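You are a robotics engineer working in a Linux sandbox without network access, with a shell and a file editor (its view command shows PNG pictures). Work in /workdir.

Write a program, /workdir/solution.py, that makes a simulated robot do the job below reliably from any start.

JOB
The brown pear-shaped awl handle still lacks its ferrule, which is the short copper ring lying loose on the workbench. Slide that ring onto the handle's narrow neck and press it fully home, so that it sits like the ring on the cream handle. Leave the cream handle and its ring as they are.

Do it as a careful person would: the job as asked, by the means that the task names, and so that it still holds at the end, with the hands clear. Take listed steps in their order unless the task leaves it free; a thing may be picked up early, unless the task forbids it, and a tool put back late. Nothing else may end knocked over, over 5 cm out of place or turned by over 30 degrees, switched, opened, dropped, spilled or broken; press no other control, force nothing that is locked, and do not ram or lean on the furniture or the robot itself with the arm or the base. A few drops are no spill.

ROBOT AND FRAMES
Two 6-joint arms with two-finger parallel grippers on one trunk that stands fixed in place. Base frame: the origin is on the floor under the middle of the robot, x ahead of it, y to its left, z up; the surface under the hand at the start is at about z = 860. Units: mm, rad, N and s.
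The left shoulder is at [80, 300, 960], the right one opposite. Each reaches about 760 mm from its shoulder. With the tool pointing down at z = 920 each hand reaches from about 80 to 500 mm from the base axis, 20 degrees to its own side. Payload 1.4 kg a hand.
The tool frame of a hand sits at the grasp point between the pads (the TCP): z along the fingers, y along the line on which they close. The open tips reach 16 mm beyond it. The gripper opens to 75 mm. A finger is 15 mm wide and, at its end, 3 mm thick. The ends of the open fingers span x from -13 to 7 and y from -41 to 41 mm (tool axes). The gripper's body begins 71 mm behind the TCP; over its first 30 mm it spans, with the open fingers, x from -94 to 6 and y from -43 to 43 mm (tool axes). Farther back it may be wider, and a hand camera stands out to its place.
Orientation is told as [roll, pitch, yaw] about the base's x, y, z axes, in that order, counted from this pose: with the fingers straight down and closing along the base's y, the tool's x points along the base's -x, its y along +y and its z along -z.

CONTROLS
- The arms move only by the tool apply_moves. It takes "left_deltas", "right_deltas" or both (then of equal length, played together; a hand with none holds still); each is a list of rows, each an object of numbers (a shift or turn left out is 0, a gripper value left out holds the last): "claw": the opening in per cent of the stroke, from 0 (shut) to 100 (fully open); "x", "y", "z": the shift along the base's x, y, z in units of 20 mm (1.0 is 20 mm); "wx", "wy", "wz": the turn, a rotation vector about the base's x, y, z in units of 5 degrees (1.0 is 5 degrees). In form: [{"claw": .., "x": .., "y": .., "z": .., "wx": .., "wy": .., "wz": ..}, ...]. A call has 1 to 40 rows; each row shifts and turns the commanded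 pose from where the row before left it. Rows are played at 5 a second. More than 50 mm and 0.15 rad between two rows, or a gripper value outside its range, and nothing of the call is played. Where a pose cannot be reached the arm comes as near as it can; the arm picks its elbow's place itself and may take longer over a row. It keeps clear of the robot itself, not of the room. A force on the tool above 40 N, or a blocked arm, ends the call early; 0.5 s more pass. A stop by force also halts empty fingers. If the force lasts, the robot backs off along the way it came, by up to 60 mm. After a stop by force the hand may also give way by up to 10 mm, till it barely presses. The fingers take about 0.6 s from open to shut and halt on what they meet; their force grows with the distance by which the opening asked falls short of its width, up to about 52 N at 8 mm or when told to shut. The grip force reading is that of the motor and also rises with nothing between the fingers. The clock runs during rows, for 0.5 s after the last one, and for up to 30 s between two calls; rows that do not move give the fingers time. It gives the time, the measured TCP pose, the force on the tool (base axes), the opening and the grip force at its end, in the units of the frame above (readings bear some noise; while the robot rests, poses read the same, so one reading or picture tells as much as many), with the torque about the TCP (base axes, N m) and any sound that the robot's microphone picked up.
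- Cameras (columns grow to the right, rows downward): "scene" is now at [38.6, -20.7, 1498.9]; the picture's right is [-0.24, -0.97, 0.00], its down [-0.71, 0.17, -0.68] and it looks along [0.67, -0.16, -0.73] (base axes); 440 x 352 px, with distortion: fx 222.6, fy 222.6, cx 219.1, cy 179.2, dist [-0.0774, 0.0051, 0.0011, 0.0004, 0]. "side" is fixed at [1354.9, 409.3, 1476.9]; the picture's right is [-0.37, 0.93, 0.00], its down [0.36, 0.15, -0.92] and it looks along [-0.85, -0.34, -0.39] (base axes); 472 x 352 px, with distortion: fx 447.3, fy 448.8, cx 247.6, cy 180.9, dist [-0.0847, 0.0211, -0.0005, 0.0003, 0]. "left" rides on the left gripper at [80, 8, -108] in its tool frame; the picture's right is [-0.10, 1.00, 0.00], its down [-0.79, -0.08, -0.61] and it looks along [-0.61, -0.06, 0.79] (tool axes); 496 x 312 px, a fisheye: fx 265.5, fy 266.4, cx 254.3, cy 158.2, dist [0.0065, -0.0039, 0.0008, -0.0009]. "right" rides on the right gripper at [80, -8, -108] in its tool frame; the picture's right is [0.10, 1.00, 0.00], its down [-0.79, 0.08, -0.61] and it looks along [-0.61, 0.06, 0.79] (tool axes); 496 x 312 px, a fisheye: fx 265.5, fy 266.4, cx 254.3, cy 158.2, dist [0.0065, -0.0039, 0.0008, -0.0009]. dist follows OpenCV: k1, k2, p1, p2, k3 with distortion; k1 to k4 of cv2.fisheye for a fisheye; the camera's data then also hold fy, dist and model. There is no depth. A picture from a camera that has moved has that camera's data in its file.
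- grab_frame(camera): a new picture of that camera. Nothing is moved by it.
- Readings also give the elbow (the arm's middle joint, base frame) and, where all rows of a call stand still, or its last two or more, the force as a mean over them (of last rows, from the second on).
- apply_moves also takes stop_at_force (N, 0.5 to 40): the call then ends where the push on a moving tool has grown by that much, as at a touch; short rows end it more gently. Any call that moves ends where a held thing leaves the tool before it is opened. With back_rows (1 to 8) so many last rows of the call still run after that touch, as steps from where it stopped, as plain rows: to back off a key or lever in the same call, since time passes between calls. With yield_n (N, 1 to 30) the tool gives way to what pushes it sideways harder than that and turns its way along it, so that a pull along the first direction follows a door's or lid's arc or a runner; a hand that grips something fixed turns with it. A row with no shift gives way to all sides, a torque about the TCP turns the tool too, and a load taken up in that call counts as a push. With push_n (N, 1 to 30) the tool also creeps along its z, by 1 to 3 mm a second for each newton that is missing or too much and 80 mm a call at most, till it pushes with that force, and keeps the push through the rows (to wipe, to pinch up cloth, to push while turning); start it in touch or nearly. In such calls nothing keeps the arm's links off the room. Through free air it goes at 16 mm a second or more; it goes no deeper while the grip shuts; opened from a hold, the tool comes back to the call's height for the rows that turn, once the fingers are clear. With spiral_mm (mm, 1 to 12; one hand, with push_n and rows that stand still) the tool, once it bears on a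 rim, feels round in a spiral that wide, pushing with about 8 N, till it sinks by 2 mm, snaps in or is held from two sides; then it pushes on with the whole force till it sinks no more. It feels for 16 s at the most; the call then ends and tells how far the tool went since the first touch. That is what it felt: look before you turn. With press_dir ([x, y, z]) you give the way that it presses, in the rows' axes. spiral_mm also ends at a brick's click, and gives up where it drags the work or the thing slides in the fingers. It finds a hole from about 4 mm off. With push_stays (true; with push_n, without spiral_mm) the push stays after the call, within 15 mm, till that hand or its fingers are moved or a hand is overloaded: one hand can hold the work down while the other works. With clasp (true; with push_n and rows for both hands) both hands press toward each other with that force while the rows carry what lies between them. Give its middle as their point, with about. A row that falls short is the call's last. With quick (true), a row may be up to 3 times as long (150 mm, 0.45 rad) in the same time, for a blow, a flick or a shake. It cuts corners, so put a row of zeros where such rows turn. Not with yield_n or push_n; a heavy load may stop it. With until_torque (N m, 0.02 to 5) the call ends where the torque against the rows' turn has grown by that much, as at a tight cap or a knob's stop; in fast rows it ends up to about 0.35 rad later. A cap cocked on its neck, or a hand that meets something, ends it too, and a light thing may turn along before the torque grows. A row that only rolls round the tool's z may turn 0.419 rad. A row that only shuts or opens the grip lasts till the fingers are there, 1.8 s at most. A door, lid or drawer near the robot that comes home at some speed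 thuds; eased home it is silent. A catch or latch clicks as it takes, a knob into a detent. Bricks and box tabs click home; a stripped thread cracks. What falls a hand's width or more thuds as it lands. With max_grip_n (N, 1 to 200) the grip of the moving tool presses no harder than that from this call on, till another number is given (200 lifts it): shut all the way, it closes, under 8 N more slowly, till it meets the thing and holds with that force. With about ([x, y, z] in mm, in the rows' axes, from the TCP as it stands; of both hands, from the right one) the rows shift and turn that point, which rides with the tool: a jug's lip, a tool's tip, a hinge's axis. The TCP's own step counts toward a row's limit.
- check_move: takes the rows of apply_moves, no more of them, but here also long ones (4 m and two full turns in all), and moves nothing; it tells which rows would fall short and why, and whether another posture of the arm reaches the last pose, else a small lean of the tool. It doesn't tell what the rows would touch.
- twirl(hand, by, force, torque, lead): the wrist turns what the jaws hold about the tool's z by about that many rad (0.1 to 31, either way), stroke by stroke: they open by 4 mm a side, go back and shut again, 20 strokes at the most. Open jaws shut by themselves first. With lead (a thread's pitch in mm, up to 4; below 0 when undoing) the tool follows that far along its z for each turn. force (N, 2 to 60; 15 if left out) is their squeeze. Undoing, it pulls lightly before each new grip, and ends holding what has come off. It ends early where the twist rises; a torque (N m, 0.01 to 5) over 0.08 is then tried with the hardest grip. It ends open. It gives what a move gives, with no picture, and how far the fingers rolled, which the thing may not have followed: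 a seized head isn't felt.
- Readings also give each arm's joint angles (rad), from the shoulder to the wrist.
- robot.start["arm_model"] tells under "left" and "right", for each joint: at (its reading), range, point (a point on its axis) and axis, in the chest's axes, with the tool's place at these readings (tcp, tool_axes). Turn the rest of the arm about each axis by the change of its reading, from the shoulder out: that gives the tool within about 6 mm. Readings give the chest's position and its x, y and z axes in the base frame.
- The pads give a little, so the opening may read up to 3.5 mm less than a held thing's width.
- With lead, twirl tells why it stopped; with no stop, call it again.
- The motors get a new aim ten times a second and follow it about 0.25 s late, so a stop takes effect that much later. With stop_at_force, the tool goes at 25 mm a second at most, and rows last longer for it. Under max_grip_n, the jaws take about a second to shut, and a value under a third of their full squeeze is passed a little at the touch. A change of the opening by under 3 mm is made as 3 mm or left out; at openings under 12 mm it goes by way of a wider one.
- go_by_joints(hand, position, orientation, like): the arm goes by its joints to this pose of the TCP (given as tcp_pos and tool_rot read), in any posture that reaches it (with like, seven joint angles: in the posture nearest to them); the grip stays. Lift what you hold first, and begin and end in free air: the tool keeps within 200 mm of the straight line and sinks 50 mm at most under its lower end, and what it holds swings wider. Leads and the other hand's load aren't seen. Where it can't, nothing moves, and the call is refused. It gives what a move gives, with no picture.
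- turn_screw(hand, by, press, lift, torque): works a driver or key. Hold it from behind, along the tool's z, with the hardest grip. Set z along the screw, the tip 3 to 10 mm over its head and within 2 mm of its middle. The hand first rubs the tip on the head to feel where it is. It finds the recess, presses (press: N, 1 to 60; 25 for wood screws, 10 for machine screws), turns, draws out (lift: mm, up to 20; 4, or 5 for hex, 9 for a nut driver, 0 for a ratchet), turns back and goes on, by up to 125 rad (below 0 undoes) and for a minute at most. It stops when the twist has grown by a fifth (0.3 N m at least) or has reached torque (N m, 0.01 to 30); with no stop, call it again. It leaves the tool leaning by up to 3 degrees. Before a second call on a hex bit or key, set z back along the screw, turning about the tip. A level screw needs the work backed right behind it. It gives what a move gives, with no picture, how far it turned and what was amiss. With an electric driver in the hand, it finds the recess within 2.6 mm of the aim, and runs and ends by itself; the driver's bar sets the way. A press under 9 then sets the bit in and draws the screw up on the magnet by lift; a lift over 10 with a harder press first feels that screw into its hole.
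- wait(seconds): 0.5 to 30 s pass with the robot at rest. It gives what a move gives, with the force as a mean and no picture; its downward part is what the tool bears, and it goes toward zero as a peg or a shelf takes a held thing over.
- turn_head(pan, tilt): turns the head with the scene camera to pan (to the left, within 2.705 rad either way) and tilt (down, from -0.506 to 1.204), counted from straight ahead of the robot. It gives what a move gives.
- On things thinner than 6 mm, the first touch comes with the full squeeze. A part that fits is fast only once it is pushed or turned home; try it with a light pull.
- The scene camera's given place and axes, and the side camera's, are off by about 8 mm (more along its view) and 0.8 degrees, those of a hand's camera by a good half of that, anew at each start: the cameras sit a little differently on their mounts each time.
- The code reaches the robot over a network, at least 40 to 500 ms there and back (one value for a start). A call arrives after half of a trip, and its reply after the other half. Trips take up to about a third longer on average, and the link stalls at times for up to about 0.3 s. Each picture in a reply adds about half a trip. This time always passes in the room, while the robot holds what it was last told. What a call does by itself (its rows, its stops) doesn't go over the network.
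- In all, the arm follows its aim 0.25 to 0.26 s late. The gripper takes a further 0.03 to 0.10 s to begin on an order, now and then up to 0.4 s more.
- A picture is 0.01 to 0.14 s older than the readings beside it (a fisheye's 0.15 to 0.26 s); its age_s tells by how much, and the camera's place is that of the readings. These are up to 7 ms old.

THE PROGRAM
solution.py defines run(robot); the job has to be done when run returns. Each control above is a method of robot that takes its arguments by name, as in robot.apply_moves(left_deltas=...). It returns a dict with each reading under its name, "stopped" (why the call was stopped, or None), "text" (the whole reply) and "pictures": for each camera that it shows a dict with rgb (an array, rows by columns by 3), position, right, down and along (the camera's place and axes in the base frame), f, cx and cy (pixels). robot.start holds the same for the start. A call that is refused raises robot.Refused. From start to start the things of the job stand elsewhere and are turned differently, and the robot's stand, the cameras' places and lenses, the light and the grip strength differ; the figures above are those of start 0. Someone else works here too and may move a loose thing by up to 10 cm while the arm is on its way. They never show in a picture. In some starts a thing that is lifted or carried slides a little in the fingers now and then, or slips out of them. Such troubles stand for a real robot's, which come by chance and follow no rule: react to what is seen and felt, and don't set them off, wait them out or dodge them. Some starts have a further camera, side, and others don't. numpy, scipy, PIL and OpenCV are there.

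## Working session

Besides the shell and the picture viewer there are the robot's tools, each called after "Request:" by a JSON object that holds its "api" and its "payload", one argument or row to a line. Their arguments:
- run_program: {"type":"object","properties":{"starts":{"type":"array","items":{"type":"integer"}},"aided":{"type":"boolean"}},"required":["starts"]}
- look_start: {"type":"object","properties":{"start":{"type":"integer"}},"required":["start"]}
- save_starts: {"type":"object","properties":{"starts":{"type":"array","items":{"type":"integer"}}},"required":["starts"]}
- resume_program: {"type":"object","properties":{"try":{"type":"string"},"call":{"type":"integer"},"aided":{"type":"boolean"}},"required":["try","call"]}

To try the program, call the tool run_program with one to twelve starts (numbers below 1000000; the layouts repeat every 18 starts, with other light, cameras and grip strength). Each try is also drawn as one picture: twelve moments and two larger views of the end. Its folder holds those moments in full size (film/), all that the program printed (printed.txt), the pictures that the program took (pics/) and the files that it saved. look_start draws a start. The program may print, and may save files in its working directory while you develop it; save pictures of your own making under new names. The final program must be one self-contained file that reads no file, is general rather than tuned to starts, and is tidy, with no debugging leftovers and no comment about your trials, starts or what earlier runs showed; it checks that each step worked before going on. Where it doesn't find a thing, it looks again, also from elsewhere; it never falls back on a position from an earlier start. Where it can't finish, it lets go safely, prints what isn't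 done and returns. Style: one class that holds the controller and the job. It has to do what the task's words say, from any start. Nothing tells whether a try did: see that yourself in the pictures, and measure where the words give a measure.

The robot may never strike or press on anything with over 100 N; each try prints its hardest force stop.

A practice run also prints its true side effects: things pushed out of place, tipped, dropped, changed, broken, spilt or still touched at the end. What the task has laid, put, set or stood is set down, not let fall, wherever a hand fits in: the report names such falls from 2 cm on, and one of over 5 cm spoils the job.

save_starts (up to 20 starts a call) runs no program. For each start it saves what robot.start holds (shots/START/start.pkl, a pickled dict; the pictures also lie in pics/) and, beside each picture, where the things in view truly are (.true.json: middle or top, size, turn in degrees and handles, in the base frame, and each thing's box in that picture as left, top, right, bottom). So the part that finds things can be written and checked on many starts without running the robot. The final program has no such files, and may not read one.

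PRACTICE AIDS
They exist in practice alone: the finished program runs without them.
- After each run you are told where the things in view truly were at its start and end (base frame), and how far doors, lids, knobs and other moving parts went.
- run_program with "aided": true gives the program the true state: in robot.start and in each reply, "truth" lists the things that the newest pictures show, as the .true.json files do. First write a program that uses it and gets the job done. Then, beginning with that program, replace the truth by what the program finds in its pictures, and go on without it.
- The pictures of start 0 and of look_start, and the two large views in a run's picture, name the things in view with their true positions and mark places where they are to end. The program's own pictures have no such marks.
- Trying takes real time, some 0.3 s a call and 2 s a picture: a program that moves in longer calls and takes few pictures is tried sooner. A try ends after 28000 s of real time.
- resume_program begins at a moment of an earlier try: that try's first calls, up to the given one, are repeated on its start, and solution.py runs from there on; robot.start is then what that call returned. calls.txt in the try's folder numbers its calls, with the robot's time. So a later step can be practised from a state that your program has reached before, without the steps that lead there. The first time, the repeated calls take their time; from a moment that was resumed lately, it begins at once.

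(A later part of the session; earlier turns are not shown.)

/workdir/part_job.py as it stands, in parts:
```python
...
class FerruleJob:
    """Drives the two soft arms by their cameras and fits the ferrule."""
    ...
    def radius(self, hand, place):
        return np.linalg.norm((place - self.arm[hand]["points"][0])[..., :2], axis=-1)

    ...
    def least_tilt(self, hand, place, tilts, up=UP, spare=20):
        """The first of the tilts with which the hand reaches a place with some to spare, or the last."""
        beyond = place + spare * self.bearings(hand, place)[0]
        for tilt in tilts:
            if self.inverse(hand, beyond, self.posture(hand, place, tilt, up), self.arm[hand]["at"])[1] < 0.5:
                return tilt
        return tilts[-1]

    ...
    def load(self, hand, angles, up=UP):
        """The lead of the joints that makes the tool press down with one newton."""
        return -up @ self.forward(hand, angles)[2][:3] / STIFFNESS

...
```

```bash
cd /workdir && cat part_vision.py
```

```text
"""Slide the loose copper ring onto the neck of the walnut awl handle and press it home.

Lengths are in mm, forces in N. A part's pose is the middle of its foot and its axis. The arms
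read their poses some degrees wrong, so each part is measured by the camera of the hand that goes
for it, again and again on the way.
"""
import cv2
import numpy as np
from scipy.interpolate import CubicSpline
from scipy.ndimage import gaussian_filter1d
from scipy.spatial.transform import Rotation as Rot

UP = np.array([0.0, 0.0, 1.0])
BENCH_Z = 860.0

# The parts: the handle's radius over its height, its neck with the pilot hole, and the ring.
PROFILE = CubicSpline(
    [0, 2, 5, 9, 14, 19, 25, 31, 37, 43, 49, 55, 60, 63.5, 66],
    [11.5, 14.4, 16.6, 18.1, 19.15, 19.3, 18.8, 17.35, 15.2, 12.5, 10.55, 9.8, 10.5, 10.7, 10.35],
    bc_type="natural")
WAIST_Z, SHOULDER_Z, TOP_Z = 56.0, 66.0, 80.0
NECK_R, PILOT_R = 6.25, 1.5
RING_R, BORE_R, RING_H = 7.95, 6.3, 14.0


# ---------------------------------------------------------------- geometry and cameras

def unit(v):
    return v / (np.linalg.norm(v, axis=-1, keepdims=True) + 1e-12)


def turn(vector):
    return Rot.from_rotvec(vector).as_matrix()


def turn_between(start, end):
    return Rot.from_matrix(end @ start.T).as_rotvec()


def project(pic, points):
    """Pixels of points in a hand camera's fisheye picture."""
    d = points - pic["position"]
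    x, y, k = d @ pic["right"], d @ pic["down"], pic["dist"]
    r = np.hypot(x, y) + 1e-9
    t = np.arctan2(r, d @ pic["along"])
    s = t * t
    gain = t * (1 + s * (k[0] + s * (k[1] + s * (k[2] + s * k[3])))) / r
    return np.stack([pic["cx"] + pic["f"] * x * gain, pic["cy"] + pic["fy"] * y * gain], -1)


def rays(pic, pixels):
    lens = np.array([[pic["f"], 0, pic["cx"]], [0, pic["fy"], pic["cy"]], [0, 0, 1]])
    flat = cv2.fisheye.undistortPoints(pixels.reshape(-1, 1, 2).astype(float), lens, pic["dist"])
    flat = flat.reshape(pixels.shape)
    return unit(flat[..., :1] * pic["right"] + flat[..., 1:] * pic["down"] + pic["along"])


def sample(image, pixels):
    """The image's values at any array of pixels."""
    count = pixels.size // 2
    grid = np.resize(pixels.astype(np.float32), (count // 1000 + 1, 1000, 2))
    values = cv2.remap(image, grid, None, cv2.INTER_LINEAR, borderMode=cv2.BORDER_REPLICATE)
    return values.reshape(-1, *image.shape[2:])[:count].reshape(pixels.shape[:-1] + image.shape[2:])


def hidden(pic, points):
    """Whether points are masked or outside the picture."""
    return sample(pic["mask"], project(pic, points)) > 0.5


def cover(pic, points):
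    """Mask what the hull of the points hides."""
    hull = cv2.convexHull(np.round(project(pic, points)).astype(np.int32))
    cv2.fillConvexPoly(pic["mask"], hull, 1.0)
    cv2.polylines(pic["mask"], [hull], True, 1.0, 4)


def hue(rgb):
    """Yellowness of a warm colour: high on walnut, low on the red bench."""
    return np.clip((rgb[..., 1] - rgb[..., 2]) / (np.abs(rgb[..., 0] - rgb[..., 2]) + 10), 0, 0.7)


def cone(pic, point, degrees, step, scales):
    """Places around the line of sight to a point."""
    sight = point - pic["position"]
    side = unit(np.cross(sight, UP))
    above = unit(np.cross(side, sight))
    half = np.linalg.norm(sight) * np.radians(degrees)
    a, b = (g.reshape(-1, 1) for g in np.meshgrid(*[np.arange(-half, half, step)] * 2))
    return np.vstack([pic["position"] + (sight + a * side + b * above) * s for s in scales])


def level(pic, height, step):
    """Places at a height that the picture shows within an arm's length and a half."""
    rows, columns = pic["mask"].shape
    pixels = np.stack(np.meshgrid(np.arange(6, columns - 6, step), np.arange(6, rows - 6, step)), -1)
    sight = rays(pic, pixels.reshape(-1, 2))
    distance = (height - pic["position"][2]) / np.minimum(sight[:, 2], -1e-3)
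    return (pic["position"] + sight * distance[:, None])[(distance > 0) & (distance < 750)]


def peaks(places, scores, count, gap):
    """The best places with their scores, no two within the gap."""
    found, scores = [], scores.copy()
    while len(found) < count and len(scores) and np.isfinite(scores.max()):
        best = scores.argmax()
        found.append((places[best], scores[best]))
        scores[np.linalg.norm(places - places[best], axis=1) < gap] = -np.inf
    return found


def axes_seen(pic, point, axis):
    """The point's distance from the camera along and across an axis, and two ways across it."""
    sight = point - pic["position"]
    across = sight - (sight @ axis) * axis
    return sight @ axis, np.linalg.norm(across), unit(across), np.cross(axis, unit(across))


# ---------------------------------------------------------------- fitting outlines to edges

def slopes(pic, points, normals, moves):
    """Pixel shifts of outline points along their normals for each of some unit moves."""
    pixels = project(pic, points)
    return np.stack([np.sum((project(pic, points + 0.1 * m) - pixels) * normals, 1) * 10 for m in moves], 1)


def strips(pic, pixels, normals, width):
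    """Colours across an outline, in half pixels."""
    across = pixels[:, None] + np.arange(-width - 4, width + 4.01, 0.5)[:, None] * normals[:, None]
    along = (normals[:, ::-1] * [1, -1])[:, None]
    return sum(sample(pic["image"], across + k * along) for k in (-1, 0, 1)) / 3


def derivative(values, blur):
    return gaussian_filter1d(values, 2 * blur, 1, order=1) * 5 * blur


def on_strips(strength, offsets):
    """Each strip's strength at an offset in pixels from its middle."""
    last = strength.shape[1] - 1
    at = np.clip(last / 2 + 2 * offsets, 0, last - 1e-3)
    index, strip = at.astype(int), np.arange(len(strength))
    return strength[strip, index] * (1 + index - at) + strength[strip, index + 1] * (at - index)


def best_move(strength, slope, width, weight, drift):
    """The move that lays an outline on the strongest edges, held back by a weighted prior."""
    random = np.random.default_rng(0)
    shape = np.linalg.cholesky(np.linalg.inv(slope.T @ slope / len(slope) + np.diag((weight * width / 2) ** 2)))
    best = np.zeros(len(weight))
    for k in range(7):
        moves = best + 0.45 * width / 2 ** k * random.normal(size=(1500 if k < 2 else 400, len(best))) @ shape.T
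        moves[0] = best
        value = on_strips(strength, moves @ slope.T).sum(1) - 0.15 * np.sum(((drift + moves) * weight) ** 2, 1)
        best = moves[value.argmax()]
    return best


def mount_shift(pic, position, rotation, opening):
    """How far the camera sits from its told place, in tool axes, from the edges of the fingers."""
    points, tangents = [], []
    for side in (1, -1):
        for z in np.arange(-32, 12.1, 2):
            points.append([np.interp(z, [-32, 12], [-38.2, -7.6]), side * opening / 2, z])
            tangents.append([0.57, 0, 0.82])
        for z in np.arange(-43, 12.1, 1.5):
            thickness = np.interp(z, [-41, -26, -11, 4, 16], [19.2, 12.8, 6.7, 4.1, 1.2])
            points.append([6.8, side * (opening / 2 + thickness), z])
            tangents.append([0, -side * 0.3, 0.95])
        for y in (-0.5, 0, 0.5):
            points.append([5.5, side * (opening / 2 + y), 16])
            tangents.append([0, 1, 0])
    points, tangents = np.array(points) @ rotation.T + position, np.array(tangents) @ rotation.T
    shift = np.zeros(3)
    for width, blur in ((16, 2.0), (5, 1.0), (2, 0.8)):
        pixels = project(pic, points - shift)
        normals = unit(project(pic, points - shift + 0.1 * tangents) - pixels)[:, ::-1] * [1, -1]
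        change = derivative(strips(pic, pixels, normals, width), blur)
        edge = np.sqrt(change.mean(-1) ** 2 + 3 * (change[..., 0] - change[..., 1]) ** 2)
        slope = slopes(pic, points - shift, normals, np.eye(3))
        shift -= best_move(edge / (edge + 30), slope, width, np.zeros(3), np.zeros(3))
    return rotation.T @ shift


# ---------------------------------------------------------------- the handle

def handle_score(pic, feet, axis):
    """How well a handle standing at each of the feet explains the picture's hues."""
    hues = hue(cv2.GaussianBlur(pic["image"], (0, 0), 1))

    def at(points):
        return sample(hues, project(pic, points))

    sight = unit(feet + 40 * axis - pic["position"])
    side = unit(np.cross(sight, axis))
    below = np.cross(sight, side)
    heights = np.linspace(8, 63, 9)[:, None]
    middles, radii = feet[:, None] + heights * axis, PROFILE(heights)
    inside = at(middles)
    steps = [np.minimum(at(middles + s * (radii - 3.5)), inside) - at(middles + s * (radii + 4.5))
             for s in (side[:, None], -side[:, None])]
    for angle in (-0.7, 0, 0.7):
        way, belly = np.cos(angle) * below + np.sin(angle) * side, feet + 17 * axis
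        steps.append((at(belly + 14 * way) - at(belly + 24 * way))[:, None])
    steps = np.clip(np.hstack(steps), -0.05, 0.12)
    return steps.mean(1) - 0.35 * steps.std(1) - 0.4 * inside.std(1)


def brownness(pic, foot, axis):
    """How red and dark a handle is beside the grey gripper: above zero for walnut, below for maple."""
    third = pic["mask"].shape[1] // 3
    grey = np.median(pic["image"][4:-4, third:-third][pic["mask"][4:-4, third:-third] > 0.5], 0)
    body = np.median(sample(pic["image"], project(pic, foot + np.linspace(14, 46, 7)[:, None] * axis)), 0)
    return np.log((body + 5) / (grey + 5)) @ [1, -1.2, 0]


def mottle(pic, foot, axis):
    """How much the hue varies within a handle's outline: little on the handle, much on clutter."""
    side, z = axes_seen(pic, foot, axis)[3], np.linspace(10, 62, 14)[:, None, None]
    points = (foot + z * axis + np.linspace(-0.7, 0.7, 5)[:, None] * PROFILE(z) * side).reshape(-1, 3)
    hues = hue(sample(cv2.GaussianBlur(pic["image"], (0, 0), 0.8), project(pic, points[~hidden(pic, points)])))
    return np.ptp(np.percentile(hues, [20, 80])) if len(hues) else 1.0


def wears_ring(pic, foot, axis):
    """Whether a handle's neck is clad in copper, which is redder and darker than the wood."""
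    away, side = axes_seen(pic, foot, axis)[2:]
    neck = [foot + z * axis + y * side - 7 * away for z in (70, 72, 74, 76) for y in (-3.5, 0, 3.5)]
    body = [foot + z * axis - 10 * away for z in range(25, 56, 5)]
    neck, body = (np.median(sample(pic["image"], project(pic, np.array(part))), 0) for part in (neck, body))
    return np.log((neck + 5) / (body + 5)) @ [1, -2, 0] > 0.65


def handle_outline(pic, foot, axis, neck):
    """Evenly spread points of the handle's silhouette, and their outward normals in the picture."""
    along, across, away, side = axes_seen(pic, foot, axis)
    body = np.r_[np.arange(0, 12, 0.15), np.arange(12, SHOULDER_Z, 0.5)]
    stub = np.arange(SHOULDER_Z + 0.5, TOP_Z, 0.5)
    z, radius, flare = np.r_[body, stub], np.r_[PROFILE(body), 0 * stub + neck], np.r_[PROFILE(body, 1), 0 * stub]
    cosine = (flare * (along + z) - radius) / across
    z, radius, flare, cosine = (v[np.abs(cosine) < 1, None] for v in (z, radius, flare, cosine))
    points, normals = [], []
    for sign in (1, -1):
        out = cosine * away + sign * np.sqrt(1 - cosine ** 2) * side
        points.append(foot + z * axis + radius * out)
        normals.append(unit(out - flare * axis))
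    angle = (np.arange(48)[:, None] + 0.5) * np.pi / 24
    out = np.cos(angle) * away + np.sin(angle) * side
    for z, radius in ((0, PROFILE(0)), (SHOULDER_Z, PROFILE(SHOULDER_Z)), (TOP_Z, neck)):
        points.append(foot + z * axis + radius * out)
        normal = unit(np.cross(np.cross(axis, out), points[-1] - pic["position"]))
        normals.append(normal * np.sign(np.sum(normal * out, 1, keepdims=True)))
    points, normals = np.vstack(points), np.vstack(normals)

    beside = points + 0.3 * normals
    lines = beside[:, None] + np.arange(-24, 25)[:, None] * unit(beside - pic["position"])[:, None] - foot
    z = lines @ axis
    solid = np.where(z > SHOULDER_Z, neck, PROFILE(np.clip(z, 0, SHOULDER_Z))) * (z > 0) * (z < TOP_Z)
    free = (np.sum(lines ** 2, -1) - z ** 2 >= solid ** 2).all(1) & ~hidden(pic, points)
    pixels, keep = project(pic, points), []
    for k in range(len(points)):
        if free[k]:
            keep.append(k)
            free &= np.sum((pixels - pixels[k]) ** 2, 1) > 2.5 ** 2
    points, normals, pixels = points[keep], normals[keep], pixels[keep]
    tangents = project(pic, points + 0.1 * np.cross(normals, unit(points - pic["position"]))) - pixels
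    flat = unit(tangents)[:, ::-1] * [1, -1]
    return points, flat * np.sign(np.sum(flat * (project(pic, points + 0.1 * normals) - pixels), 1, keepdims=True))


def outline_score(pic, feet, axis, neck):
    """How much more edge there is on the outline than just within it, for a handle at each of the feet."""
    middle = feet.mean(0)
    points, normals = handle_outline(pic, middle, axis, neck)
    if len(points) < 20:
        return np.full(len(feet), -np.inf)
    logs = np.log(cv2.GaussianBlur(pic["image"], (0, 0), 1) + 10)
    down, right = np.gradient(np.dstack([5 * logs.mean(-1), 12 * np.diff(logs)]), axis=(0, 1))
    tensor = np.stack([right * right, 2 * right * down, down * down], -1).sum(2).astype(np.float32)
    pixels, (x, y) = project(pic, points + (feet - middle)[:, None]), normals.T
    on, within = (np.sqrt(np.abs(np.sum(sample(tensor, at) * np.stack([x * x, x * y, y * y], 1), -1)))
                  for at in (pixels, pixels - 4 * normals))
    return np.mean(on / (on + 0.3) - within / (within + 0.3), 1)


def edge_offsets(edge):
    """Where each strip's nearest strong edge lies, in pixels from its middle, and a weight for it."""
    offsets = (np.arange(edge.shape[1]) - edge.shape[1] // 2) / 2
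    peak = np.zeros(edge.shape, bool)
    peak[:, 1:-1] = (edge[:, 1:-1] >= edge[:, :-2]) & (edge[:, 1:-1] >= edge[:, 2:])
    index = np.clip((peak * edge * np.exp(-offsets ** 2 / 4.5)).argmax(1), 1, edge.shape[1] - 2)
    before, top, after = (edge[np.arange(len(edge)), index + k] for k in (-1, 0, 1))
    fraction = np.clip((after - before) / np.maximum(2 * top - before - after, 1e-6), -2, 2) / 4
    return offsets[index] + fraction, top / (top + 0.2)


def fit_handle(pic, foot, up, neck, doubt, rough=True):
    """Lay the handle's outline on the picture's edges, first by search, a wide one for a rough
    guess, and then by least squares. Its lean along the view shows poorly, so that is held to up
    within doubt (degrees). Gives foot, axis and quality."""
    expected, axis = foot + 40 * up, up
    weight = np.array([0.1, 0.1, 0.1, 0.25, 1 / doubt])
    for width, blur in ([(8, 1.5), (4, 1.0)] if rough else [(2.5, 0.8)]) + 4 * [(2, 0.8)]:
        points, normals = handle_outline(pic, foot, axis, neck)
        if len(points) < 20:
            return foot, axis, 0.0
        colours = strips(pic, project(pic, points), normals, width)
        change = derivative(colours, blur) / (gaussian_filter1d(colours, 4 * blur + 4, 1) + 10)
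        edge = np.sqrt(change.mean(-1) ** 2 + 6 * np.sum(np.diff(change) ** 2, -1))
        strength = edge / (edge + 0.3)
        middle = foot + 40 * axis
        hinges = np.array(axes_seen(pic, middle, axis)[2:])
        slope = slopes(pic, points, normals, [*np.eye(3), *(np.radians(np.cross(h, points - middle)) for h in hinges)])
        drift = np.r_[middle - expected, hinges @ np.degrees(np.cross(up, axis))]
        if width > 2:
            fall = rough * np.maximum(-derivative(hue(colours), blur), 0)
            move = best_move(strength + 0.7 * fall / (fall + 0.1), slope, width, weight, drift)
        else:
            offsets, trust = edge_offsets(edge)
            move = np.zeros(5)
            for _ in range(5):
                pull = slope.T * 4 * trust ** 2 / (1 + ((offsets - slope @ move) / 0.35) ** 2)
                move = np.linalg.solve(pull @ slope + np.diag(weight ** 2), pull @ offsets - weight ** 2 * drift)
        axis = turn(np.radians(move[3:] @ hinges)) @ axis
        foot = middle + move[:3] - 40 * axis
    on, inside, outside = (on_strips(strength, slope @ move + d).mean() for d in (0, -2.5, 2.5))
    return foot, axis, on - (inside + outside) / 2


# ---------------------------------------------------------------- the ring

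def ring_score(pic, tops, axis):
    """How much brighter the rim is than the bore, for a ring with its top at each place; less
    where the wall below is not a darker red."""
    logs = np.log(cv2.GaussianBlur(pic["image"], (0, 0), 0.6) + 10)
    light = logs @ np.float32([0.6, 0.3, 0.1])
    angle = np.arange(12) * np.pi / 6
    around = np.stack([np.cos(angle), np.sin(angle), 0 * angle], 1) @ turn(np.cross(axis, UP))
    bore = sample(light, project(pic, tops[:, None] + np.vstack([3.6 * around[::2], np.zeros(3)])))
    rim = sample(light, project(pic, tops[:, None] + 7.6 * around))
    near = unit(np.cross(axis, np.cross(axis, tops - pic["position"])))
    wall = sample(logs, project(pic, tops + RING_R * near - 8 * axis))
    doubts = np.maximum(0.7 - wall[:, 0] + wall[:, 1], 0) + np.maximum(0.2 - rim.mean(1) + wall @ [0.6, 0.3, 0.1], 0)
    return np.sort(rim)[:, :8].mean(1) - np.sort(bore)[:, 2:].mean(1) - doubts


def ring_layers(sight, eye, axis, recess):
    """Shares of background, bore, rim and shaded wall in each ray from an eye (told from the
    ring's foot), and each ray's distance from the ring's axis. With a recess, the neck's end
    with its pilot hole lies that deep in the bore."""
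    def within(distance, radius):
        return np.clip(0.5 - (distance - radius) / (1.5 * np.hypot(*np.gradient(distance)) + 1e-6), 0, 1)

    height = eye @ axis
    away = unit(height * axis - eye)
    x, y, z = sight @ away, sight @ np.cross(axis, away), sight @ axis
    flat = np.hypot(x, y)
    side, ahead, fall = -(eye @ away) * y / flat, -(eye @ away) * x / flat, np.minimum(z / flat, -1e-3)

    def beyond(z):
        return np.clip((z - height) / fall - ahead, -60, 60)

    at_top = np.hypot(side, beyond(RING_H))
    nearest = np.hypot(side, np.clip(0, beyond(RING_H), beyond(0)))
    top, bore = within(at_top, RING_R), within(at_top, BORE_R)
    rim, wall = top - bore, np.maximum(within(nearest, RING_R) - top, 0)
    across = np.clip(side / RING_R, -1, 1)
    rise = np.clip((height + fall * (ahead - RING_R * np.sqrt(1 - across ** 2))) / RING_H, 0, 1) ** 2
    layers = [1 - top - wall, bore, bore * across, bore * across ** 2, rim, rim * across, rim * beyond(RING_H) / RING_R]
    for knot in np.linspace(-1, 1, 7):
        band = wall * np.maximum(0, 1 - 3 * np.abs(across - knot))
        layers += [band * rise, band * (1 - rise)]
    if recess is not None:
        at_end = np.hypot(side, beyond(RING_H - recess))
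        layers += [np.minimum(within(at_end, BORE_R), bore), within(at_end, PILOT_R)]
    return np.stack(layers, -1).astype(np.float32), nearest


def fit_ring(pic, foot, axis, recess=None, doubt=(50.0, 4.0), rounds=9):
    """Match a drawn and blurred ring to the picture, its distance and lean held within doubt
    (mm, degrees). Gives foot, axis, quality and recess."""
    middle = foot + RING_H / 2 * axis
    distance = np.linalg.norm(middle - pic["position"])
    scale, centre = pic["f"] / distance, project(pic, middle)
    half = int(10.6 * scale + 4)
    size, corner = 2 * half + 1, np.round(centre) - half
    pixels = corner + np.stack(np.meshgrid(*[np.arange(size)] * 2), -1).reshape(-1, 2)
    colours = sample(pic["image"], pixels)
    sight = rays(pic, corner + np.stack(np.meshgrid(*[np.arange(2 * size) / 2 - 0.25] * 2), -1)).astype(np.float32)
    a, b = ((pixels - centre) / half).T
    smooth = np.stack([1 + 0 * a, a, b, a * a, a * b, b * b], 1)
    hinges = np.array(axes_seen(pic, middle, axis)[2:])
    view = unit(middle - pic["position"])
    ways = np.array([hinges[1], np.cross(view, hinges[1]), view])

    def pose(x):
        tilted = turn(np.radians(x[3:5] @ hinges)) @ axis
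        return middle + x[:3] @ ways - RING_H / 2 * tilted, tilted

    def drawn(x):
        place, tilted = pose(x)
        layers, nearest = ring_layers(sight, pic["position"] - place, tilted, None if recess is None else x[6])
        layers = cv2.GaussianBlur(layers, (0, 0), 2 * max(x[5], 0.2))
        layers = layers.reshape(size, 2, size, 2, -1).mean((1, 3)).reshape(size * size, -1)
        return np.hstack([layers[:, :1] * smooth, layers[:, 1:]]), nearest[::2, ::2].ravel()

    def misfit(basis):
        basis, wanted = basis * weight[:, None], colours * weight[:, None]
        return basis @ np.linalg.solve(basis.T @ basis + 0.01 * np.eye(basis.shape[1]), basis.T @ wanted) - wanted

    def residuals(x, noise):
        return np.r_[misfit(drawn(x)[0]).ravel() / noise, x[2] / doubt[0], x[3:5] / doubt[1], (x[5] - 0.9) / 0.5]

    x = np.array([0, 0, 0, 0, 0, 0.9] + ([] if recess is None else [recess]))
    probes = np.array([0.05, 0.05, 0.01 * distance, 0.5, 0.5, 0.025, 0.05])[:len(x)]
    limits = np.array([1, 1, 0.06 * distance, 4, 4, 0.3, 0.6])[:len(x)]
    weight = window = np.clip((RING_R + 1 - drawn(x)[1]) * scale + 3, 0, 1) * (1 - sample(pic["mask"], pixels))
    if np.sum(window > 0.5) < 40:
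        return foot, axis, 0.0, recess
    for k in range(rounds):
        if k in (2, 4):
            error = np.linalg.norm(misfit(drawn(x)[0]), axis=1) / np.maximum(weight, 1e-3)
            weight = window / np.hypot(1, error / (2.5 * np.median(error[window > 0.5]) + 1e-3))
        noise = np.sqrt(3 * np.sum(misfit(drawn(x)[0]) ** 2) / np.sum(weight ** 2)) + 1e-3
        now = residuals(x, noise)
        slope = np.stack([(residuals(x + d, noise) - now) / d.sum() for d in np.diag(probes)], 1)
        step = -np.linalg.solve(slope.T @ slope + 1e-6 * np.eye(len(x)), slope.T @ now)
        x = x + step / max(1, np.max(np.abs(step) / limits))
    quality = 1 - np.sum(misfit(drawn(x)[0]) ** 2) / (np.sum(misfit(smooth) ** 2) + 1e-3)
    return *pose(x), quality, None if recess is None else x[6]
```

```bash
cd /workdir && grep -v "   mv" runs/031_start117/log.txt | awk 'NR>60' | cut -c1-200 | grep -n "==\|trouble\|ring?" | head -120
```

```text
2:53 == end carry_handle True t 81.6
3:55 == end fetch_handle None t 87.2
4:55 == put_ring_on
23:74 == end put_ring_on the ring did not go onto the neck t 116.2
24:74 trouble the ring did not go onto the neck
25:74 == locate_handle
26:74 == lay_ring_down
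27:74 == end lay_ring_down None t 116.2
28:76 == search
32:82 == end search (array([511.8, -72.5, 871.6]), 'left') t 129.1
33:82 == end locate_handle None t 129.1
34:82 == fetch_ring
35:83 == search
36:85 ring? [508.4 -80.6 904.8] 0.14 0.9 -0.35 off [-11.6 -18.6 -22.2]
37:85 ring? [ 619.  -398.4  839.2] 0.11 0.49 -1.25 off [  99.  -336.4  -87.8]
38:85 ring? [ 502.3 -100.2  868.1] 0.1 0.81 -0.27 off [-17.7 -38.2 -58.9]
39:85 ring? [ 563.4 -216.8  903.9] 0.07 0.87 -0.64 off [  43.4 -154.8  -23.1]
40:87 ring? [ 558.2 -473.   799.7] 0.4 0.88 -0.09 off [  38.2 -411.  -127.3]
41:87 ring? [ 563.8 -472.6  916. ] 0.26 0.76 -0.74 off [  43.8 -410.6  -11. ]
42:87 ring? [ 515.1 -471.5  897.7] 0.25 0.77 -0.17 off [  -4.9 -409.5  -29.3]
43:87 ring? [ 478.1 -435.6  919.3] 0.2 0.83 -0.81 off [ -41.9 -373.6   -7.7]
44:89 ring? [516.4 -86.4 912.6] 0.11 0.91 -0.66 off [ -3.6 -24.4 -14.4]
45:89 ring? [ 609.2 -224.5  863.9] 0.09 0.77 -0.43 off [  89.2 -162.5  -63.1]
46:89 ring? [ 454.4 -108.7  905.9] 0.04 0.73 -1.24 off [-65.6 -46.7 -21.1]
47:92 ring? [487.5 -61.6 918.2] 0.12 0.91 -0.83 off [-32.5   0.4  -8.8]
48:92 ring? [445.1  44.8 876.7] 0.08 0.75 -0.55 off [-74.9 106.8 -50.3]
49:92 ring? [ 324.5 -218.6  886.1] 0.05 0.8 -0.47 off [-195.5 -156.6  -40.9]
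50:92 ring? [568.3 -75.8 871.3] 0.05 0.77 -0.56 off [ 48.3 -13.8 -55.7]
51:94 ring? [491.6 167.4 864.5] 0.24 0.92 0.45 off [-28.4 229.4 -62.5]
52:94 ring? [494.3 203.4 897.6] 0.14 0.93 -0.13 off [-25.7 265.4 -29.4]
53:94 ring? [446.1  62.6 884.9] 0.07 0.78 -0.48 off [-73.9 124.6 -42.1]
54:94 ring? [569.2 -57.1 878.2] 0.06 0.77 -0.55 off [ 49.2   4.9 -48.8]
55:96 ring? [ 499.8 -102.4  886.9] 0.09 0.84 -0.2 off [-20.2 -40.4 -40.1]
56:96 ring? [523.2 -55.2 904.2] 0.09 0.91 -0.47 off [  3.2   6.8 -22.8]
57:96 ring? [485.1 -24.5 904. ] 0.09 0.84 -0.66 off [-34.9  37.5 -23. ]
58:96 ring? [498.2  46.7 889.1] 0.09 0.89 -0.07 off [-21.8 108.7 -37.9]
59:97 == end search (array([491.6, 167.4, 864.5]), 'left') t 159.3
60:97 == take_ring
65:102 == end take_ring False t 166.1
66:102 == end fetch_ring the ring was not picked up t 166.1
67:102 trouble the ring was not picked up
68:102 == locate_handle
69:102 == lay_ring_down
70:102 == end lay_ring_down None t 166.1
71:104 == search
75:106 == end search (array([507.2, -78.9, 844.3]), 'right') t 172.1
76:106 == end locate_handle None t 172.1
77:106 == fetch_ring
78:107 == search
79:109 ring? [498.3 -78.4 903.4] 0.12 0.91 -0.36 off [-21.7 -16.4 -23.6]
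80:109 ring? [442.   45.6 880.3] 0.08 0.77 -0.48 off [-78.  107.6 -46.7]
81:109 ring? [505.3  58.3 893.7] 0.08 0.85 -0.34 off [-14.7 120.3 -33.3]
82:109 ring? [ 446.4 -138.8  902.2] 0.05 0.79 -0.88 off [-73.6 -76.8 -24.8]
83:111 ring? [491.5 166.3 862.9] 0.24 0.94 0.45 off [-28.5 228.3 -64.1]
84:111 ring? [495.8 201.3 894.3] 0.09 0.92 -0.16 off [-24.2 263.3 -32.7]
85:111 ring? [500.3  33.5 874.8] 0.07 0.73 -0.63 off [-19.7  95.5 -52.2]
86:111 ring? [449.3  55.9 877.4] 0.06 0.79 -0.46 off [-70.7 117.9 -49.6]
87:113 ring? [ 545.  -108.5  896.3] 0.1 0.84 -0.37 off [ 25.  -46.5 -30.7]
88:113 ring? [492.8 -90.2 902.9] 0.08 0.77 -0.86 off [-27.2 -28.2 -24.1]
89:113 ring? [498.4  47.  890.2] 0.08 0.89 -0.1 off [-21.6 109.  -36.8]
90:113 ring? [534.8 -63.4 892.6] 0.07 0.91 -0.16 off [ 14.8  -1.4 -34.4]
91:116 ring? [ 606.4 -246.   888.7] 0.11 0.71 -0.58 off [  86.4 -184.   -38.3]
92:116 ring? [ 590.3 -378.7  866.9] 0.09 0.52 -1.21 off [  70.3 -316.7  -60.1]
93:116 ring? [ 633.8 -371.2  850.8] 0.06 0.6 -1.08 off [ 113.8 -309.2  -76.2]
94:116 ring? [ 497.3 -102.8  874.8] 0.05 0.85 -0.32 off [-22.7 -40.8 -52.2]
95:118 ring? [ 509.4 -434.3  871.4] 0.35 0.86 0.65 off [ -10.6 -372.3  -55.6]
96:118 ring? [ 487.1 -443.3  906.4] 0.32 0.83 -0.03 off [ -32.9 -381.3  -20.6]
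97:118 ring? [ 560.  -468.4  920.6] 0.3 0.75 -0.82 off [  40.  -406.4   -6.4]
98:118 ring? [ 515.3 -470.9  900.4] 0.29 0.82 0.03 off [  -4.7 -408.9  -26.6]
99:120 ring? [533.2 -82.8 898.2] 0.15 0.81 -0.4 off [ 13.2 -20.8 -28.8]
100:120 ring? [ 459.3 -107.9  900.6] 0.08 0.73 -0.91 off [-60.7 -45.9 -26.4]
101:120 ring? [ 576.3 -212.7  891. ] 0.07 0.76 -0.56 off [  56.3 -150.7  -36. ]
102:120 ring? [ 661.  -187.8  912.5] 0.02 0.82 -1.19 off [ 141.  -125.8  -14.5]
103:121 == end search (array([ 509.4, -434.3,  871.4]), 'right') t 201.2
104:121 == take_ring
112:126 == end take_ring False t 209.7
113:126 == end fetch_ring the ring was not picked up t 209.7
114:126 trouble the ring was not picked up
115:126 == locate_handle
116:126 == lay_ring_down
117:126 == end lay_ring_down None t 209.7
118:128 == search
123:134 == end search (array([513.5, -74.5, 868.6]), 'left') t 222.1
124:134 == end locate_handle None t 222.1
125:134 == fetch_ring
126:135 == search
127:137 ring? [ 495.9 -104.4  877.8] 0.14 0.85 -0.03 off [-24.1 -42.4 -49.2]
128:137 ring? [ 617.1 -398.7  845. ] 0.1 0.43 -1.48 off [  97.1 -336.7  -82. ]
129:137 ring? [551.3 -52.6 874.5] 0.09 0.71 -0.6 off [ 31.3   9.4 -52.5]
130:137 ring? [ 557.2 -215.4  909.3] 0.06 0.88 -0.8 off [  37.2 -153.4  -17.7]
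131:139 ring? [ 514.3 -437.5  864.3] 0.34 0.87 0.64 off [  -5.7 -375.5  -62.7]
132:139 ring? [ 511.4 -467.6  903. ] 0.31 0.78 -0.11 off [  -8.6 -405.6  -24. ]
133:139 ring? [ 483.5 -440.5  909.4] 0.3 0.84 -0.18 off [ -36.5 -378.5  -17.6]
134:139 ring? [ 560.8 -470.2  919.9] 0.26 0.77 -0.85 off [  40.8 -408.2   -7.1]
135:141 ring? [516.2 -86.2 911.7] 0.13 0.92 -0.6 off [ -3.8 -24.2 -15.3]
136:141 ring? [ 590.2 -216.8  879.3] 0.08 0.76 -0.51 off [  70.2 -154.8  -47.7]
137:141 ring? [ 451.1 -108.8  908.5] 0.05 0.72 -1.29 off [-68.9 -46.8 -18.5]
138:141 ring? [ 700.  -232.5  892.8] 0.03 0.67 -1.02 off [ 180.  -170.5  -34.2]
139:144 ring? [497.9 -76.8 904.4] 0.11 0.91 -0.41 off [-22.1 -14.8 -22.6]
140:144 ring? [445.4  44.9 875.6] 0.09 0.74 -0.54 off [-74.6 106.9 -51.4]
141:144 ring? [492.9  25.1 879. ] 0.07 0.68 -0.77 off [-27.1  87.1 -48. ]
142:144 ring? [509.5  56.5 889.7] 0.07 0.83 -0.3 off [-10.5 118.5 -37.3]
143:146 ring? [502.6 157.7 846.4] 0.31 0.92 0.66 off [-17.4 219.7 -80.6]
144:146 ring? [504.8 196.2 881.3] 0.22 0.91 0.36 off [-15.2 258.2 -45.7]
145:146 ring? [450.3  56.1 876.1] 0.07 0.75 -0.55 off [-69.7 118.1 -50.9]
146:146 ring? [493.1  45.2 886.6] 0.05 0.76 -0.59 off [-26.9 107.2 -40.4]
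147:148 ring? [523.9 -54.2 904.4] 0.1 0.92 -0.47 off [  3.9   7.8 -22.6]
148:148 ring? [485.9 -23.9 904.3] 0.08 0.82 -0.74 off [-34.1  38.1 -22.7]
149:148 ring? [ 499.9 -101.9  887.7] 0.08 0.83 -0.28 off [-20.1 -39.9 -39.3]
150:148 ring? [497.1  48.  891.1] 0.07 0.9 -0.13 off [-22.9 110.  -35.9]
151:149 == end search (array([502.6, 157.7, 846.4]), 'left') t 252.1
152:149 == take_ring
156:152 == end take_ring False t 257.0
157:152 == end fetch_ring the ring was not picked up t 257.0
158:152 trouble the ring was not picked up
159:152 == locate_handle
160:152 == lay_ring_down
161:152 == end lay_ring_down None t 257.0
162:154 == search
167:156 == end search (array([507.5, -79. , 844.4]), 'right') t 262.8
```

```bash
cd /workdir && grep -n "== return_handle" runs/031_start117/log.txt; awk '/== return_handle/{f=1} f' runs/031_start117/log.txt | cut -c1-200 | head -120; ls runs/031_start117
```

```text
541:243 == return_handle
243 == return_handle
243 == lay_ring_down
243 == end lay_ring_down None t 419.3
244    mv left [-1.3 -0.   3.3] err [-0.   0.3  0.3]  r 369 z 990 w 38.0
245    mv left [ 17.7 102.2  89.7] err [-0.7  2.  -0.3] [0.3 0.1 0. ] r 400 z 1080 w 75.1
245 == take_handle
246    mv right [ -41.2  163.5 -102.9] err [ 0.   0.  -2.2] [-0.3  0.2  0.3] r 393 z 978 w 75.1
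247 handle [548.6 -56.  825.1] [ 0.6 -0.3] 0.27 true [520. -62. 900.] 0
247 miss [156.   -3.4 -94.1]
248    mv right [ 95.3  -3.2 -70.9] err [ 0.7  1.7 -0.1] [-0.2 -0.2  0.3] r 489 z 905 w 75.1
249 handle [524.4 -67.7 840.9] [3. 0.] 0.25 true [520. -62. 900.] 0
249 miss [33.8 -1.6 -7.5]
250    mv right [22.1 -1.6 -3.8] err [0.2 0.7 2. ] [ 0.1 -0.4  0.1] r 512 z 901 w 75.1
251 handle [524.6 -66.6 841.9] [6.3 1.2] 0.27 true [520. -62. 900.] 0
251 miss [13.8 -0.2 -4.9]
252    mv right [13.5 -0.  -5.7] err [0.6 0.9 5.5] [ 0.  -0.2  0.1] r 525 z 897 w 75.1
253 handle [524.5 -65.2 843. ] [6.5 1.1] 0.26 true [520. -62. 900.] 0
253 miss [ 1.4  0.1 -4.4]
254    mv right [ 1.   0.2 -4.5] err [ 1.1 -0.1  5.3] [-0.1 -0.6 -0.1] r 527 z 898 w 75.1
255 handle [524.2 -65.2 843.2] [7.  1.2] 0.25 true [520. -62. 900.] 0
255 miss [-0.  -0.2 -5.2]
256    mv right [-0.5 -0.1 -5.1] err [ 0.5 -0.1  4.9] [-0.3 -0.6 -0.1] r 528 z 898 w 75.1
257 handle [524.  -65.8 843.1] [7.  1.4] 0.26 true [520. -62. 900.] 0
257 miss [ 0.1 -0.5 -5.1]
258    mv right [-0.4 -0.4 -5.1] err [ 0.6 -0.1  5. ] [ 0.1 -0.5 -0.1] r 528 z 898 w 75.1
259 handle [524.3 -65.3 842.7] [7.2 1.2] 0.25 true [520. -62. 900.] 0
259 miss [ 0.9  0.  -5.4]
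260    mv right [ 0.3  0.2 -5.5] err [1.6 0.6 5.9] [ 0.1 -0.6  0.3] r 529 z 898 w 75.1
261 handle [522.7 -66.1 843.2] [8.9 2.4] 0.26 true [520. -62. 900.] 0
261 miss [-1.7 -0.7 -5.7]
262    mv right [-2.4 -0.5 -5.4] err [ 2.3 -0.1  5.8] [-0.  -0.9  0. ] r 528 z 898 w 75.1
263 handle [523.8 -65.5 842.9] [6.7 1.2] 0.26 true [520. -62. 900.] 0
263 miss [-0.5 -0.1 -6.2]
264    mv right [-1.3  0.1 -6.1] err [1.3 0.  6.1] [-0.1 -0.9 -0. ] r 529 z 898 w 75.1
265 handle [523.5 -65.7 842.9] [7.3 1.6] 0.25 true [520. -62. 900.] 0
265 miss [-0.8 -0.2 -6.3]
266    mv right [-1.5 -0.  -6.1] err [ 1.5 -0.1  6. ] [-0.  -0.9 -0.1] r 529 z 898 w 75.1
267 handle [523.7 -65.5 842.8] [7.2 1.4] 0.25 true [520. -62. 900.] 0
267 miss [-0.5 -0.1 -6.3]
268    mv right [-1.2  0.1 -6.1] err [1.3 0.4 6.2] [-0.  -0.9  0.1] r 529 z 898 w 75.1
269 handle [523.5 -65.2 842.9] [7.1 1.4] 0.25 true [520. -62. 900.] 0
269 miss [-0.6 -0.2 -6.2]
270    mv right [-1.3 -0.  -6.1] err [1.6 0.1 6.1] [-0.  -0.9  0.1] r 529 z 898 w 75.1
271 handle [523.3 -65.1 842.9] [7.3 1.4] 0.26 true [520. -62. 900.] 0
271 miss [-0.9 -0.2 -6.3]
272    mv right [-1.7 -0.  -6.1] err [ 1.6 -0.5  6.1] [-0.1 -0.9 -0.1] r 529 z 898 w 75.1
273 handle [523.5 -65.5 842.9] [6.9 1.1] 0.25 true [520. -62. 900.] 0
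273 miss [-1.  -0.2 -6.3]
274    mv right [-93.3  -1.5  36. ] err [ 0.4 -0.7  0.6]  r 437 z 940 w 75.1
274 == end take_handle None t 456.6
274 == search
275    mv right [-19.5   0.   48.8] err [ 0.6 -0.5  1.4]  r 418 z 990 w 75.1
276    mv right [-19.8 -23.5  88.6] err [-1.2 -1.6 -3.4] [-0.1  0.5  0.1] r 400 z 1080 w 75.1
277 handle? [ 805.9 -288.8  859.2] 0.07 0.19 -0.09 -0.97 off [ 285.9 -226.8   -0.8]
277 handle? [508.7 -81.4 844.9] 0.04 0.3 0.23 1.36 off [-11.3 -19.4 -15.1]
277 handle? [ 672.2 -488.5  863.3] 0.03 0.17 -0.05 -1.07 off [ 152.2 -426.5    3.3]
277 handle? [ 840.4 -292.5  839.3] 0.03 0.27 -0.12 -1.08 off [ 320.4 -230.5  -20.7]
277 == end search (array([508.7, -81.4, 844.9]), 'right') t 461.5
277 == take_handle
278    mv right [ -18.   22. -127.] err [-0.6 -0.3 -6.7] [ 0.1  1.3 -0.2] r 381 z 949 w 75.1
279 handle [514.2 -74.4 835.9] [-2.1  1.2] 0.18 true [520. -62. 900.] 0
279 miss [126.7   6.9 -53.7]
280    mv right [ 81.9   6.5 -32.5] err [-0.6  0.1 -0.4] [ 0.2  0.1 -0. ] r 462 z 910 w 75.1
281 handle [523.8 -65.9 838.6] [ 5.2 -1. ] 0.24 true [520. -62. 900.] 0
281 miss [ 62.   -0.5 -13.9]
282    mv right [40.6 -0.4 -7. ] err [0.2 0.4 0.5] [-0.2 -0.1  0.1] r 502 z 903 w 75.1
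283 handle [524.3 -66.8 841.5] [6.2 1.2] 0.26 true [520. -62. 900.] 0
283 miss [22.6 -1.8 -4.9]
284    mv right [14.6 -1.8 -3. ] err [ 0.3 -0.5  2.4] [-0.  -0.2  0.2] r 517 z 900 w 75.1
285 handle [524.6 -66.1 842.5] [6.5 1.3] 0.27 true [520. -62. 900.] 0
285 miss [ 9.4  0.7 -3.9]
286    mv right [ 9.   0.9 -4.6] err [-0.   0.9  5. ] [-0.3 -0.3  0.3] r 527 z 898 w 75.1
287 handle [523.  -64.3 843. ] [6.9 1.6] 0.27 true [520. -62. 900.] 0
287 miss [ 0.7  1.2 -4.6]
288    mv right [ 0.3  1.3 -4.6] err [2.  0.4 6.5] [-0.3 -1.1  0.1] r 527 z 898 w 75.1
289 handle [522.7 -63.6 843.2] [6.8 1.1] 0.26 true [520. -62. 900.] 0
289 miss [-0.8  0.  -6.4]
290    mv right [-1.4  0.2 -6.3] err [ 1.8 -1.5  5.1] [-0.4 -0.6 -0.1] r 528 z 898 w 75.1
291 handle [523.6 -64.9 843.2] [6.8 1.3] 0.26 true [520. -62. 900.] 0
291 miss [-0.7 -0.3 -5.2]
292    mv right [-1.2 -0.2 -5.1] err [ 1.  -0.9  5.1] [-0.3 -0.6  0. ] r 528 z 898 w 75.1
293 handle [523.8 -65.6 843. ] [7.2 1.4] 0.26 true [520. -62. 900.] 0
293 miss [-0.2 -0.1 -5.4]
294    mv right [-0.7  0.1 -5.3] err [ 0.7 -0.1  5.4] [-0.4 -0.6  0.1] r 528 z 898 w 75.1
295 handle [523.8 -65.6 843.1] [7.1 1.4] 0.26 true [520. -62. 900.] 0
295 miss [ 0.1 -0.1 -5.5]
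296    mv right [-0.5  0.1 -5.4] err [ 0.8 -0.3  5.3] [-0.2 -0.6 -0. ] r 529 z 898 w 75.1
297 handle [523.6 -65.7 843.1] [7.6 1.7] 0.26 true [520. -62. 900.] 0
297 miss [-0.1  0.2 -5.4]
298    mv right [-0.7  0.3 -5.3] err [1.  0.7 5.3] [-0.2 -0.6 -0. ] r 529 z 898 w 75.1
299 handle [523.3 -64.6 843. ] [7.3 1.6] 0.26 true [520. -62. 900.] 0
299 miss [ 0.   0.2 -5.5]
300    mv right [-0.6  0.3 -5.4] err [ 0.7 -0.5  5.4] [-0.2 -0.6 -0. ] r 529 z 898 w 75.1
301 handle [523.5 -64.6 843. ] [7.4 1.5] 0.26 true [520. -62. 900.] 0
301 miss [ 0.3  0.2 -5.5]
302    mv right [-0.4  0.3 -5.5] err [ 0.5 -0.4  4.9] [-0.2 -0.4 -0. ] r 529 z 898 w 75.1
303 handle [523.  -64.5 843.1] [7.4 1.7] 0.28 true [520. -62. 900.] 0
303 miss [-0.2  0.5 -4.9]
304    mv right [-0.8  0.7 -4.8] err [0.7 0.4 4.9] [-0.2 -0.5  0.1] r 529 z 898 w 75.1
305 handle [522.4 -63.8 843.1] [7.5 1.7] 0.27 true [520. -62. 900.] 0
305 miss [-0.1  0.4 -5. ]
306    mv right [-93.   -1.5  36.7] err [-1.4  0.5 -0.5]  r 437 z 940 w 75.1
306 == end take_handle None t 495.3
306 == search
307    mv right [-20.1   0.   50.3] err [ 0.6 -1.   1.2]  r 415 z 990 w 75.1
308    mv right [-16.9 -25.2  88.8] err [-1.  -0.6 -3.2] [ 0.   0.4 -0.1] r 400 z 1080 w 75.1
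309 handle? [ 811.2 -288.4  850.8] 0.08 0.21 -0.1 -0.94 off [ 291.2 -226.4   -9.2]
309 handle? [508.  -82.3 846. ] 0.04 0.3 0.23 1.39 off [-12.  -20.3 -14. ]
309 handle? [ 673.8 -490.3  862.2] 0.03 0.19 -0.06 -1.06 off [ 153.8 -428.3    2.2]
309 == end search (array([508. , -82.3, 846. ]), 'right') t 500.2
309 == take_handle
310    mv right [ -19.1   20.6 -126.1] err [-1.3  0.8 -5.9] [ 0.3  1.2 -0.1] r 380 z 950 w 75.1
311 handle [499.7 -81.  840.2] [-0.9 -0.1] 0.16 true [520. -62. 900.] 0
311 miss [113.3   3.4 -50.4]
312    mv right [ 72.7   3.8 -31.9] err [-0.8 -0.4 -2.2] [-0.   0.3 -0.4] r 451 z 912 w 75.1
313 handle [523.7 -68.  838.3] [ 2.5 -0.7] 0.27 true [520. -62. 900.] 0
313 miss [ 70.9  -0.1 -15.7]
314    mv right [46.9  0.1 -6.7] err [-0.1 -1.3 -0.4] [-0.2 -0.  -0.3] r 498 z 904 w 75.1
315 handle [524.9 -66.8 840.9] [6. 1.] 0.26 true [520. -62. 900.] 0
315 miss [27.6  1.4 -5.7]
calls.txt
data.pkl
film
film.png
log.txt
pics
printed.txt
solution.py
```

```bash
cd /workdir && cat > t_tilt.py <<'E'
import pickle, numpy as np, glob, re
exec(open('part_vision.py').read()+open('part_job.py').read())
class R: start=pickle.load(open(sorted(glob.glob('shots/*/start.pkl'))[0],'rb'))
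j=FerruleJob(R)
for r in range(560,760,15):
    p=j.arm['left']['points'][0]*[1,1,0]+[r*.9,-r*.436,940]
    print(r,[j.least_tilt('left',p,range(30,80,2),spare=s) for s in (35,20,5)], j.least_tilt('left',p-[0,0,24],range(30,80,2),spare=5))
for f in sorted(glob.glob('runs/03[01]_*/data.pkl')):
    D=pickle.load(open(f,'rb')); out=[]
    for a,b in zip(D,D[1:]):
        if a['tag'].startswith('take_handle') and b['tag'].startswith('carry') and 'fits' in a:
            ax=a['fits'][-1][2]; z=a['pose'][1][:,2]
            out.append('%d/%d r%d'%(np.degrees(np.arccos(-z[2])),np.degrees(np.arccos(-z@ax)),j.radius(a['cam'],a['pose'][0])))
    print(f[5:17],out)
E
python3 t_tilt.py; grep -v "   mv" runs/028_start44/log.txt | cut -c1-160 | head -60
```

```text
560 [36, 32, 30] 30
575 [38, 36, 32] 30
590 [42, 38, 36] 34
605 [46, 42, 38] 36
620 [48, 46, 42] 40
635 [52, 48, 46] 44
650 [56, 52, 48] 46
665 [60, 56, 52] 50
680 [64, 60, 56] 54
695 [68, 64, 60] 58
710 [74, 68, 64] 62
725 [78, 74, 68] 68
740 [78, 78, 74] 72
755 [78, 78, 78] 78
030_start100 ['47/55 r490', '47/56 r583', '48/51 r556', '47/54 r526']
030_start101 ['48/55 r570', '48/55 r598']
030_start102 ['57/58 r561', '58/58 r667']
030_start103 ['68/70 r705', '68/66 r594']
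030_start104 ['48/50 r611', '48/53 r590', '47/49 r594']
030_start105 ['50/54 r646', '53/54 r586']
030_start106 ['52/51 r633', '52/54 r581', '51/52 r588']
030_start107 ['68/62 r635', '51/51 r551', '52/50 r572']
030_start108 ['55/57 r483', '56/58 r607', '58/53 r657']
030_start109 ['48/52 r613', '47/51 r583']
030_start110 ['50/53 r571', '52/56 r634']
030_start111 ['50/56 r480', '52/55 r635']
031_start112 ['47/53 r521', '47/49 r591']
031_start113 ['48/48 r588', '48/47 r535']
031_start114 ['47/48 r523', '47/49 r589', '48/51 r568']
031_start115 []
031_start116 ['64/64 r693', '66/67 r596']
031_start117 ['66/64 r685']
6 == fetch_ring
6 == search
8 handle? [665.9  -7.3 860. ] 0.05 0.25 -0.04 -0.81 off [-9.1  4.7 -0. ]
8 handle? [755.3 -93.1 878. ] 0.05 0.14 -0.47 -9.4 off [ 80.3 -81.1  18. ]
8 handle? [ 737.4 -168.6  860.5] 0.05 0.12 -0.02 -1.97 off [  62.4 -156.6    0.5]
8 handle? [ 844.7 -293.8  860. ] 0.03 0.0 -0.42 -10.23 off [ 169.7 -281.8    0. ]
8 handle? [717.3 -69.7 862.1] 0.02 0.1 -0.13 -4.33 off [ 42.3 -57.7   2.1]
8 handle? [ 817.5 -260.1  860. ] 0.02 0.0 -0.33 -8.82 off [ 142.5 -248.1    0. ]
10 handle? [ 788.4 -120.7  865. ] 0.06 0.08 -0.41 -8.84 off [ 113.4 -108.7    5. ]
10 handle? [ 730.4 -165.5  866.3] 0.05 0.14 0.11 -0.19 off [  55.4 -153.5    6.3]
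10 handle? [667.3   2.9 864.4] 0.04 0.14 0.08 -0.16 off [-7.7 14.9  4.4]
10 handle? [744.  483.9 864.4] 0.03 0.11 -0.35 -7.78 off [ 69.  495.9   4.4]
10 handle? [737.  514.9 853.4] 0.02 0.0 -0.17 -6.21 off [ 62.  526.9  -6.6]
10 handle? [640.9 416.1 851.2] 0.02 0.04 -0.03 -3.43 off [-34.1 428.1  -8.8]
12 handle? [668.8  -7.3 859.5] 0.07 0.19 -0.09 -2.14 off [-6.2  4.7 -0.5]
12 handle? [ 840.2 -286.9  859.1] 0.05 0.22 -0.39 -7.16 off [ 165.2 -274.9   -0.9]
12 handle? [ 318.  -324.8  865.6] 0.04 0.04 -0.45 -10.1 off [-357.  -312.8    5.6]
12 handle? [ 237.  -253.   860.8] 0.03 0.06 -0.43 -9.67 off [-438.  -241.     0.8]
12 handle? [ 255.9 -321.1  853.3] 0.03 0.04 -0.44 -10.19 off [-419.1 -309.1   -6.7]
12 handle? [ 456.6 -456.5  863.2] 0.03 0.0 -0.45 -10.69 off [-218.4 -444.5    3.2]
15 handle? [680.1 -11.4 858.1] 0.09 0.27 0.17 1.8 off [ 5.1  0.6 -1.9]
15 handle? [ 846.6 -298.   864.5] 0.09 0.32 -0.27 -3.46 off [ 171.6 -286.     4.5]
15 handle? [696.3  -2.8 847.5] 0.04 0.2 0.17 0.51 off [ 21.3   9.2 -12.5]
15 handle? [ 744.5 -119.5  866.6] 0.02 0.08 0.24 -1.11 off [  69.5 -107.5    6.6]
15 handle? [670.8  87.4 854.7] 0.02 0.08 0.19 -1.08 off [-4.2 99.4 -5.3]
15 handle? [ 815.7 -105.1  860. ] 0.02 0.0 -0.38 -9.7 off [140.7 -93.1   0. ]
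16 == end search (array([680.1, -11.4, 858.1]), 'right') t 23.5
16 == search
18 ring? [563.1 -51.6 847.3] 0.8 0.96 2.2 off [ 11.1   5.4 -12.7]
18 ring? [ 624.9 -424.4  842.3] 0.09 0.72 -0.57 off [  72.9 -367.4  -17.7]
18 ring? [ 656.3 -371.6  854.2] 0.06 0.67 -0.84 off [ 104.3 -314.6   -5.8]
18 ring? [ 534.7 -271.   876.5] 0.05 0.84 -0.35 off [ -17.3 -214.    16.5]
18 == end search (array([563.1, -51.6, 847.3]), 'right') t 25.5
18 == take_ring
20 ring [556.7 -52.3 857.9] [-0.2 -0.7] 0.95 1.32 true [552. -57. 867.] 0
20 ring [566.6 -41.9 858.3] [-8.1 -1.1] 0.72 0.16 true [552. -57. 867.] 0
20 miss [  59.6    2.  -100.6]
22 ring [553.4 -53.2 861.1] [ 0.5 -0.1] 0.95 1.68 true [552. -57. 867.] 0
22 ring [532.5 -70.7 884.5] [ 4.  -0.6] 0.75 0.04 true [552. -57. 867.] 0
22 miss [ 18.6   0.3 -35.3]
24 ring [553.1 -53.  861.2] [0.1 0.3] 0.96 1.56 true [552. -57. 867.] 0
24 miss [  7.1   0.8 -14.2]
26 ring [554.6 -52.  861.4] [0.  0.1] 0.96 1.53 true [552. -57. 867.] 0
26 miss [ 0.4  0.4 -0.4]
28 == end take_ring True t 38.0
28 == end fetch_ring None t 38.0
28 == fetch_handle
29 == carry_handle
29 == search
31 handle? [668.2  -8.6 859. ] 0.05 0.23 -0.04 -1.11 off [-6.8  3.4 -1. ]
31 handle? [ 737.1 -168.1  860. ] 0.05 0.14 -0.02 -1.73 off [  62.1 -156.1    0. ]
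31 handle? [ 841.5 -290.1  860. ] 0.04 0.0 -0.37 -9.38 off [ 166.5 -278.1    0. ]
31 handle? [748.3 -88.7 882.2] 0.03 0.16 -0.48 -9.31 off [ 73.3 -76.7  22.2]
31 handle? [ 815.  -256.9  860. ] 0.02 0.0 -0.31 -8.43 off [ 140.  -244.9    0. ]
31 handle? [636.5 322.  854.9] 0.02 0.05 -0.27 -7.25 off [-38.5 334.   -5.1]
33 handle? [ 782.5 -116.8  860.7] 0.05 0.08 -0.41 -8.9 off [ 107.5 -104.8    0.7]
33 handle? [743.1 485.2 864.2] 0.05 0.1 -0.34 -7.46 off [ 68.1 497.2   4.2]
33 handle? [ 731.  -168.9  864.8] 0.04 0.14 0.11 -0.19 off [  56.  -156.9    4.8]
33 handle? [669.4   0.4 862.1] 0.04 0.16 0.08 -0.09 off [-5.6 12.4  2.1]
33 handle? [638.5 414.  847.9] 0.03 0.04 -0.03 -3.28 off [-36.5 426.  -12.1]
```

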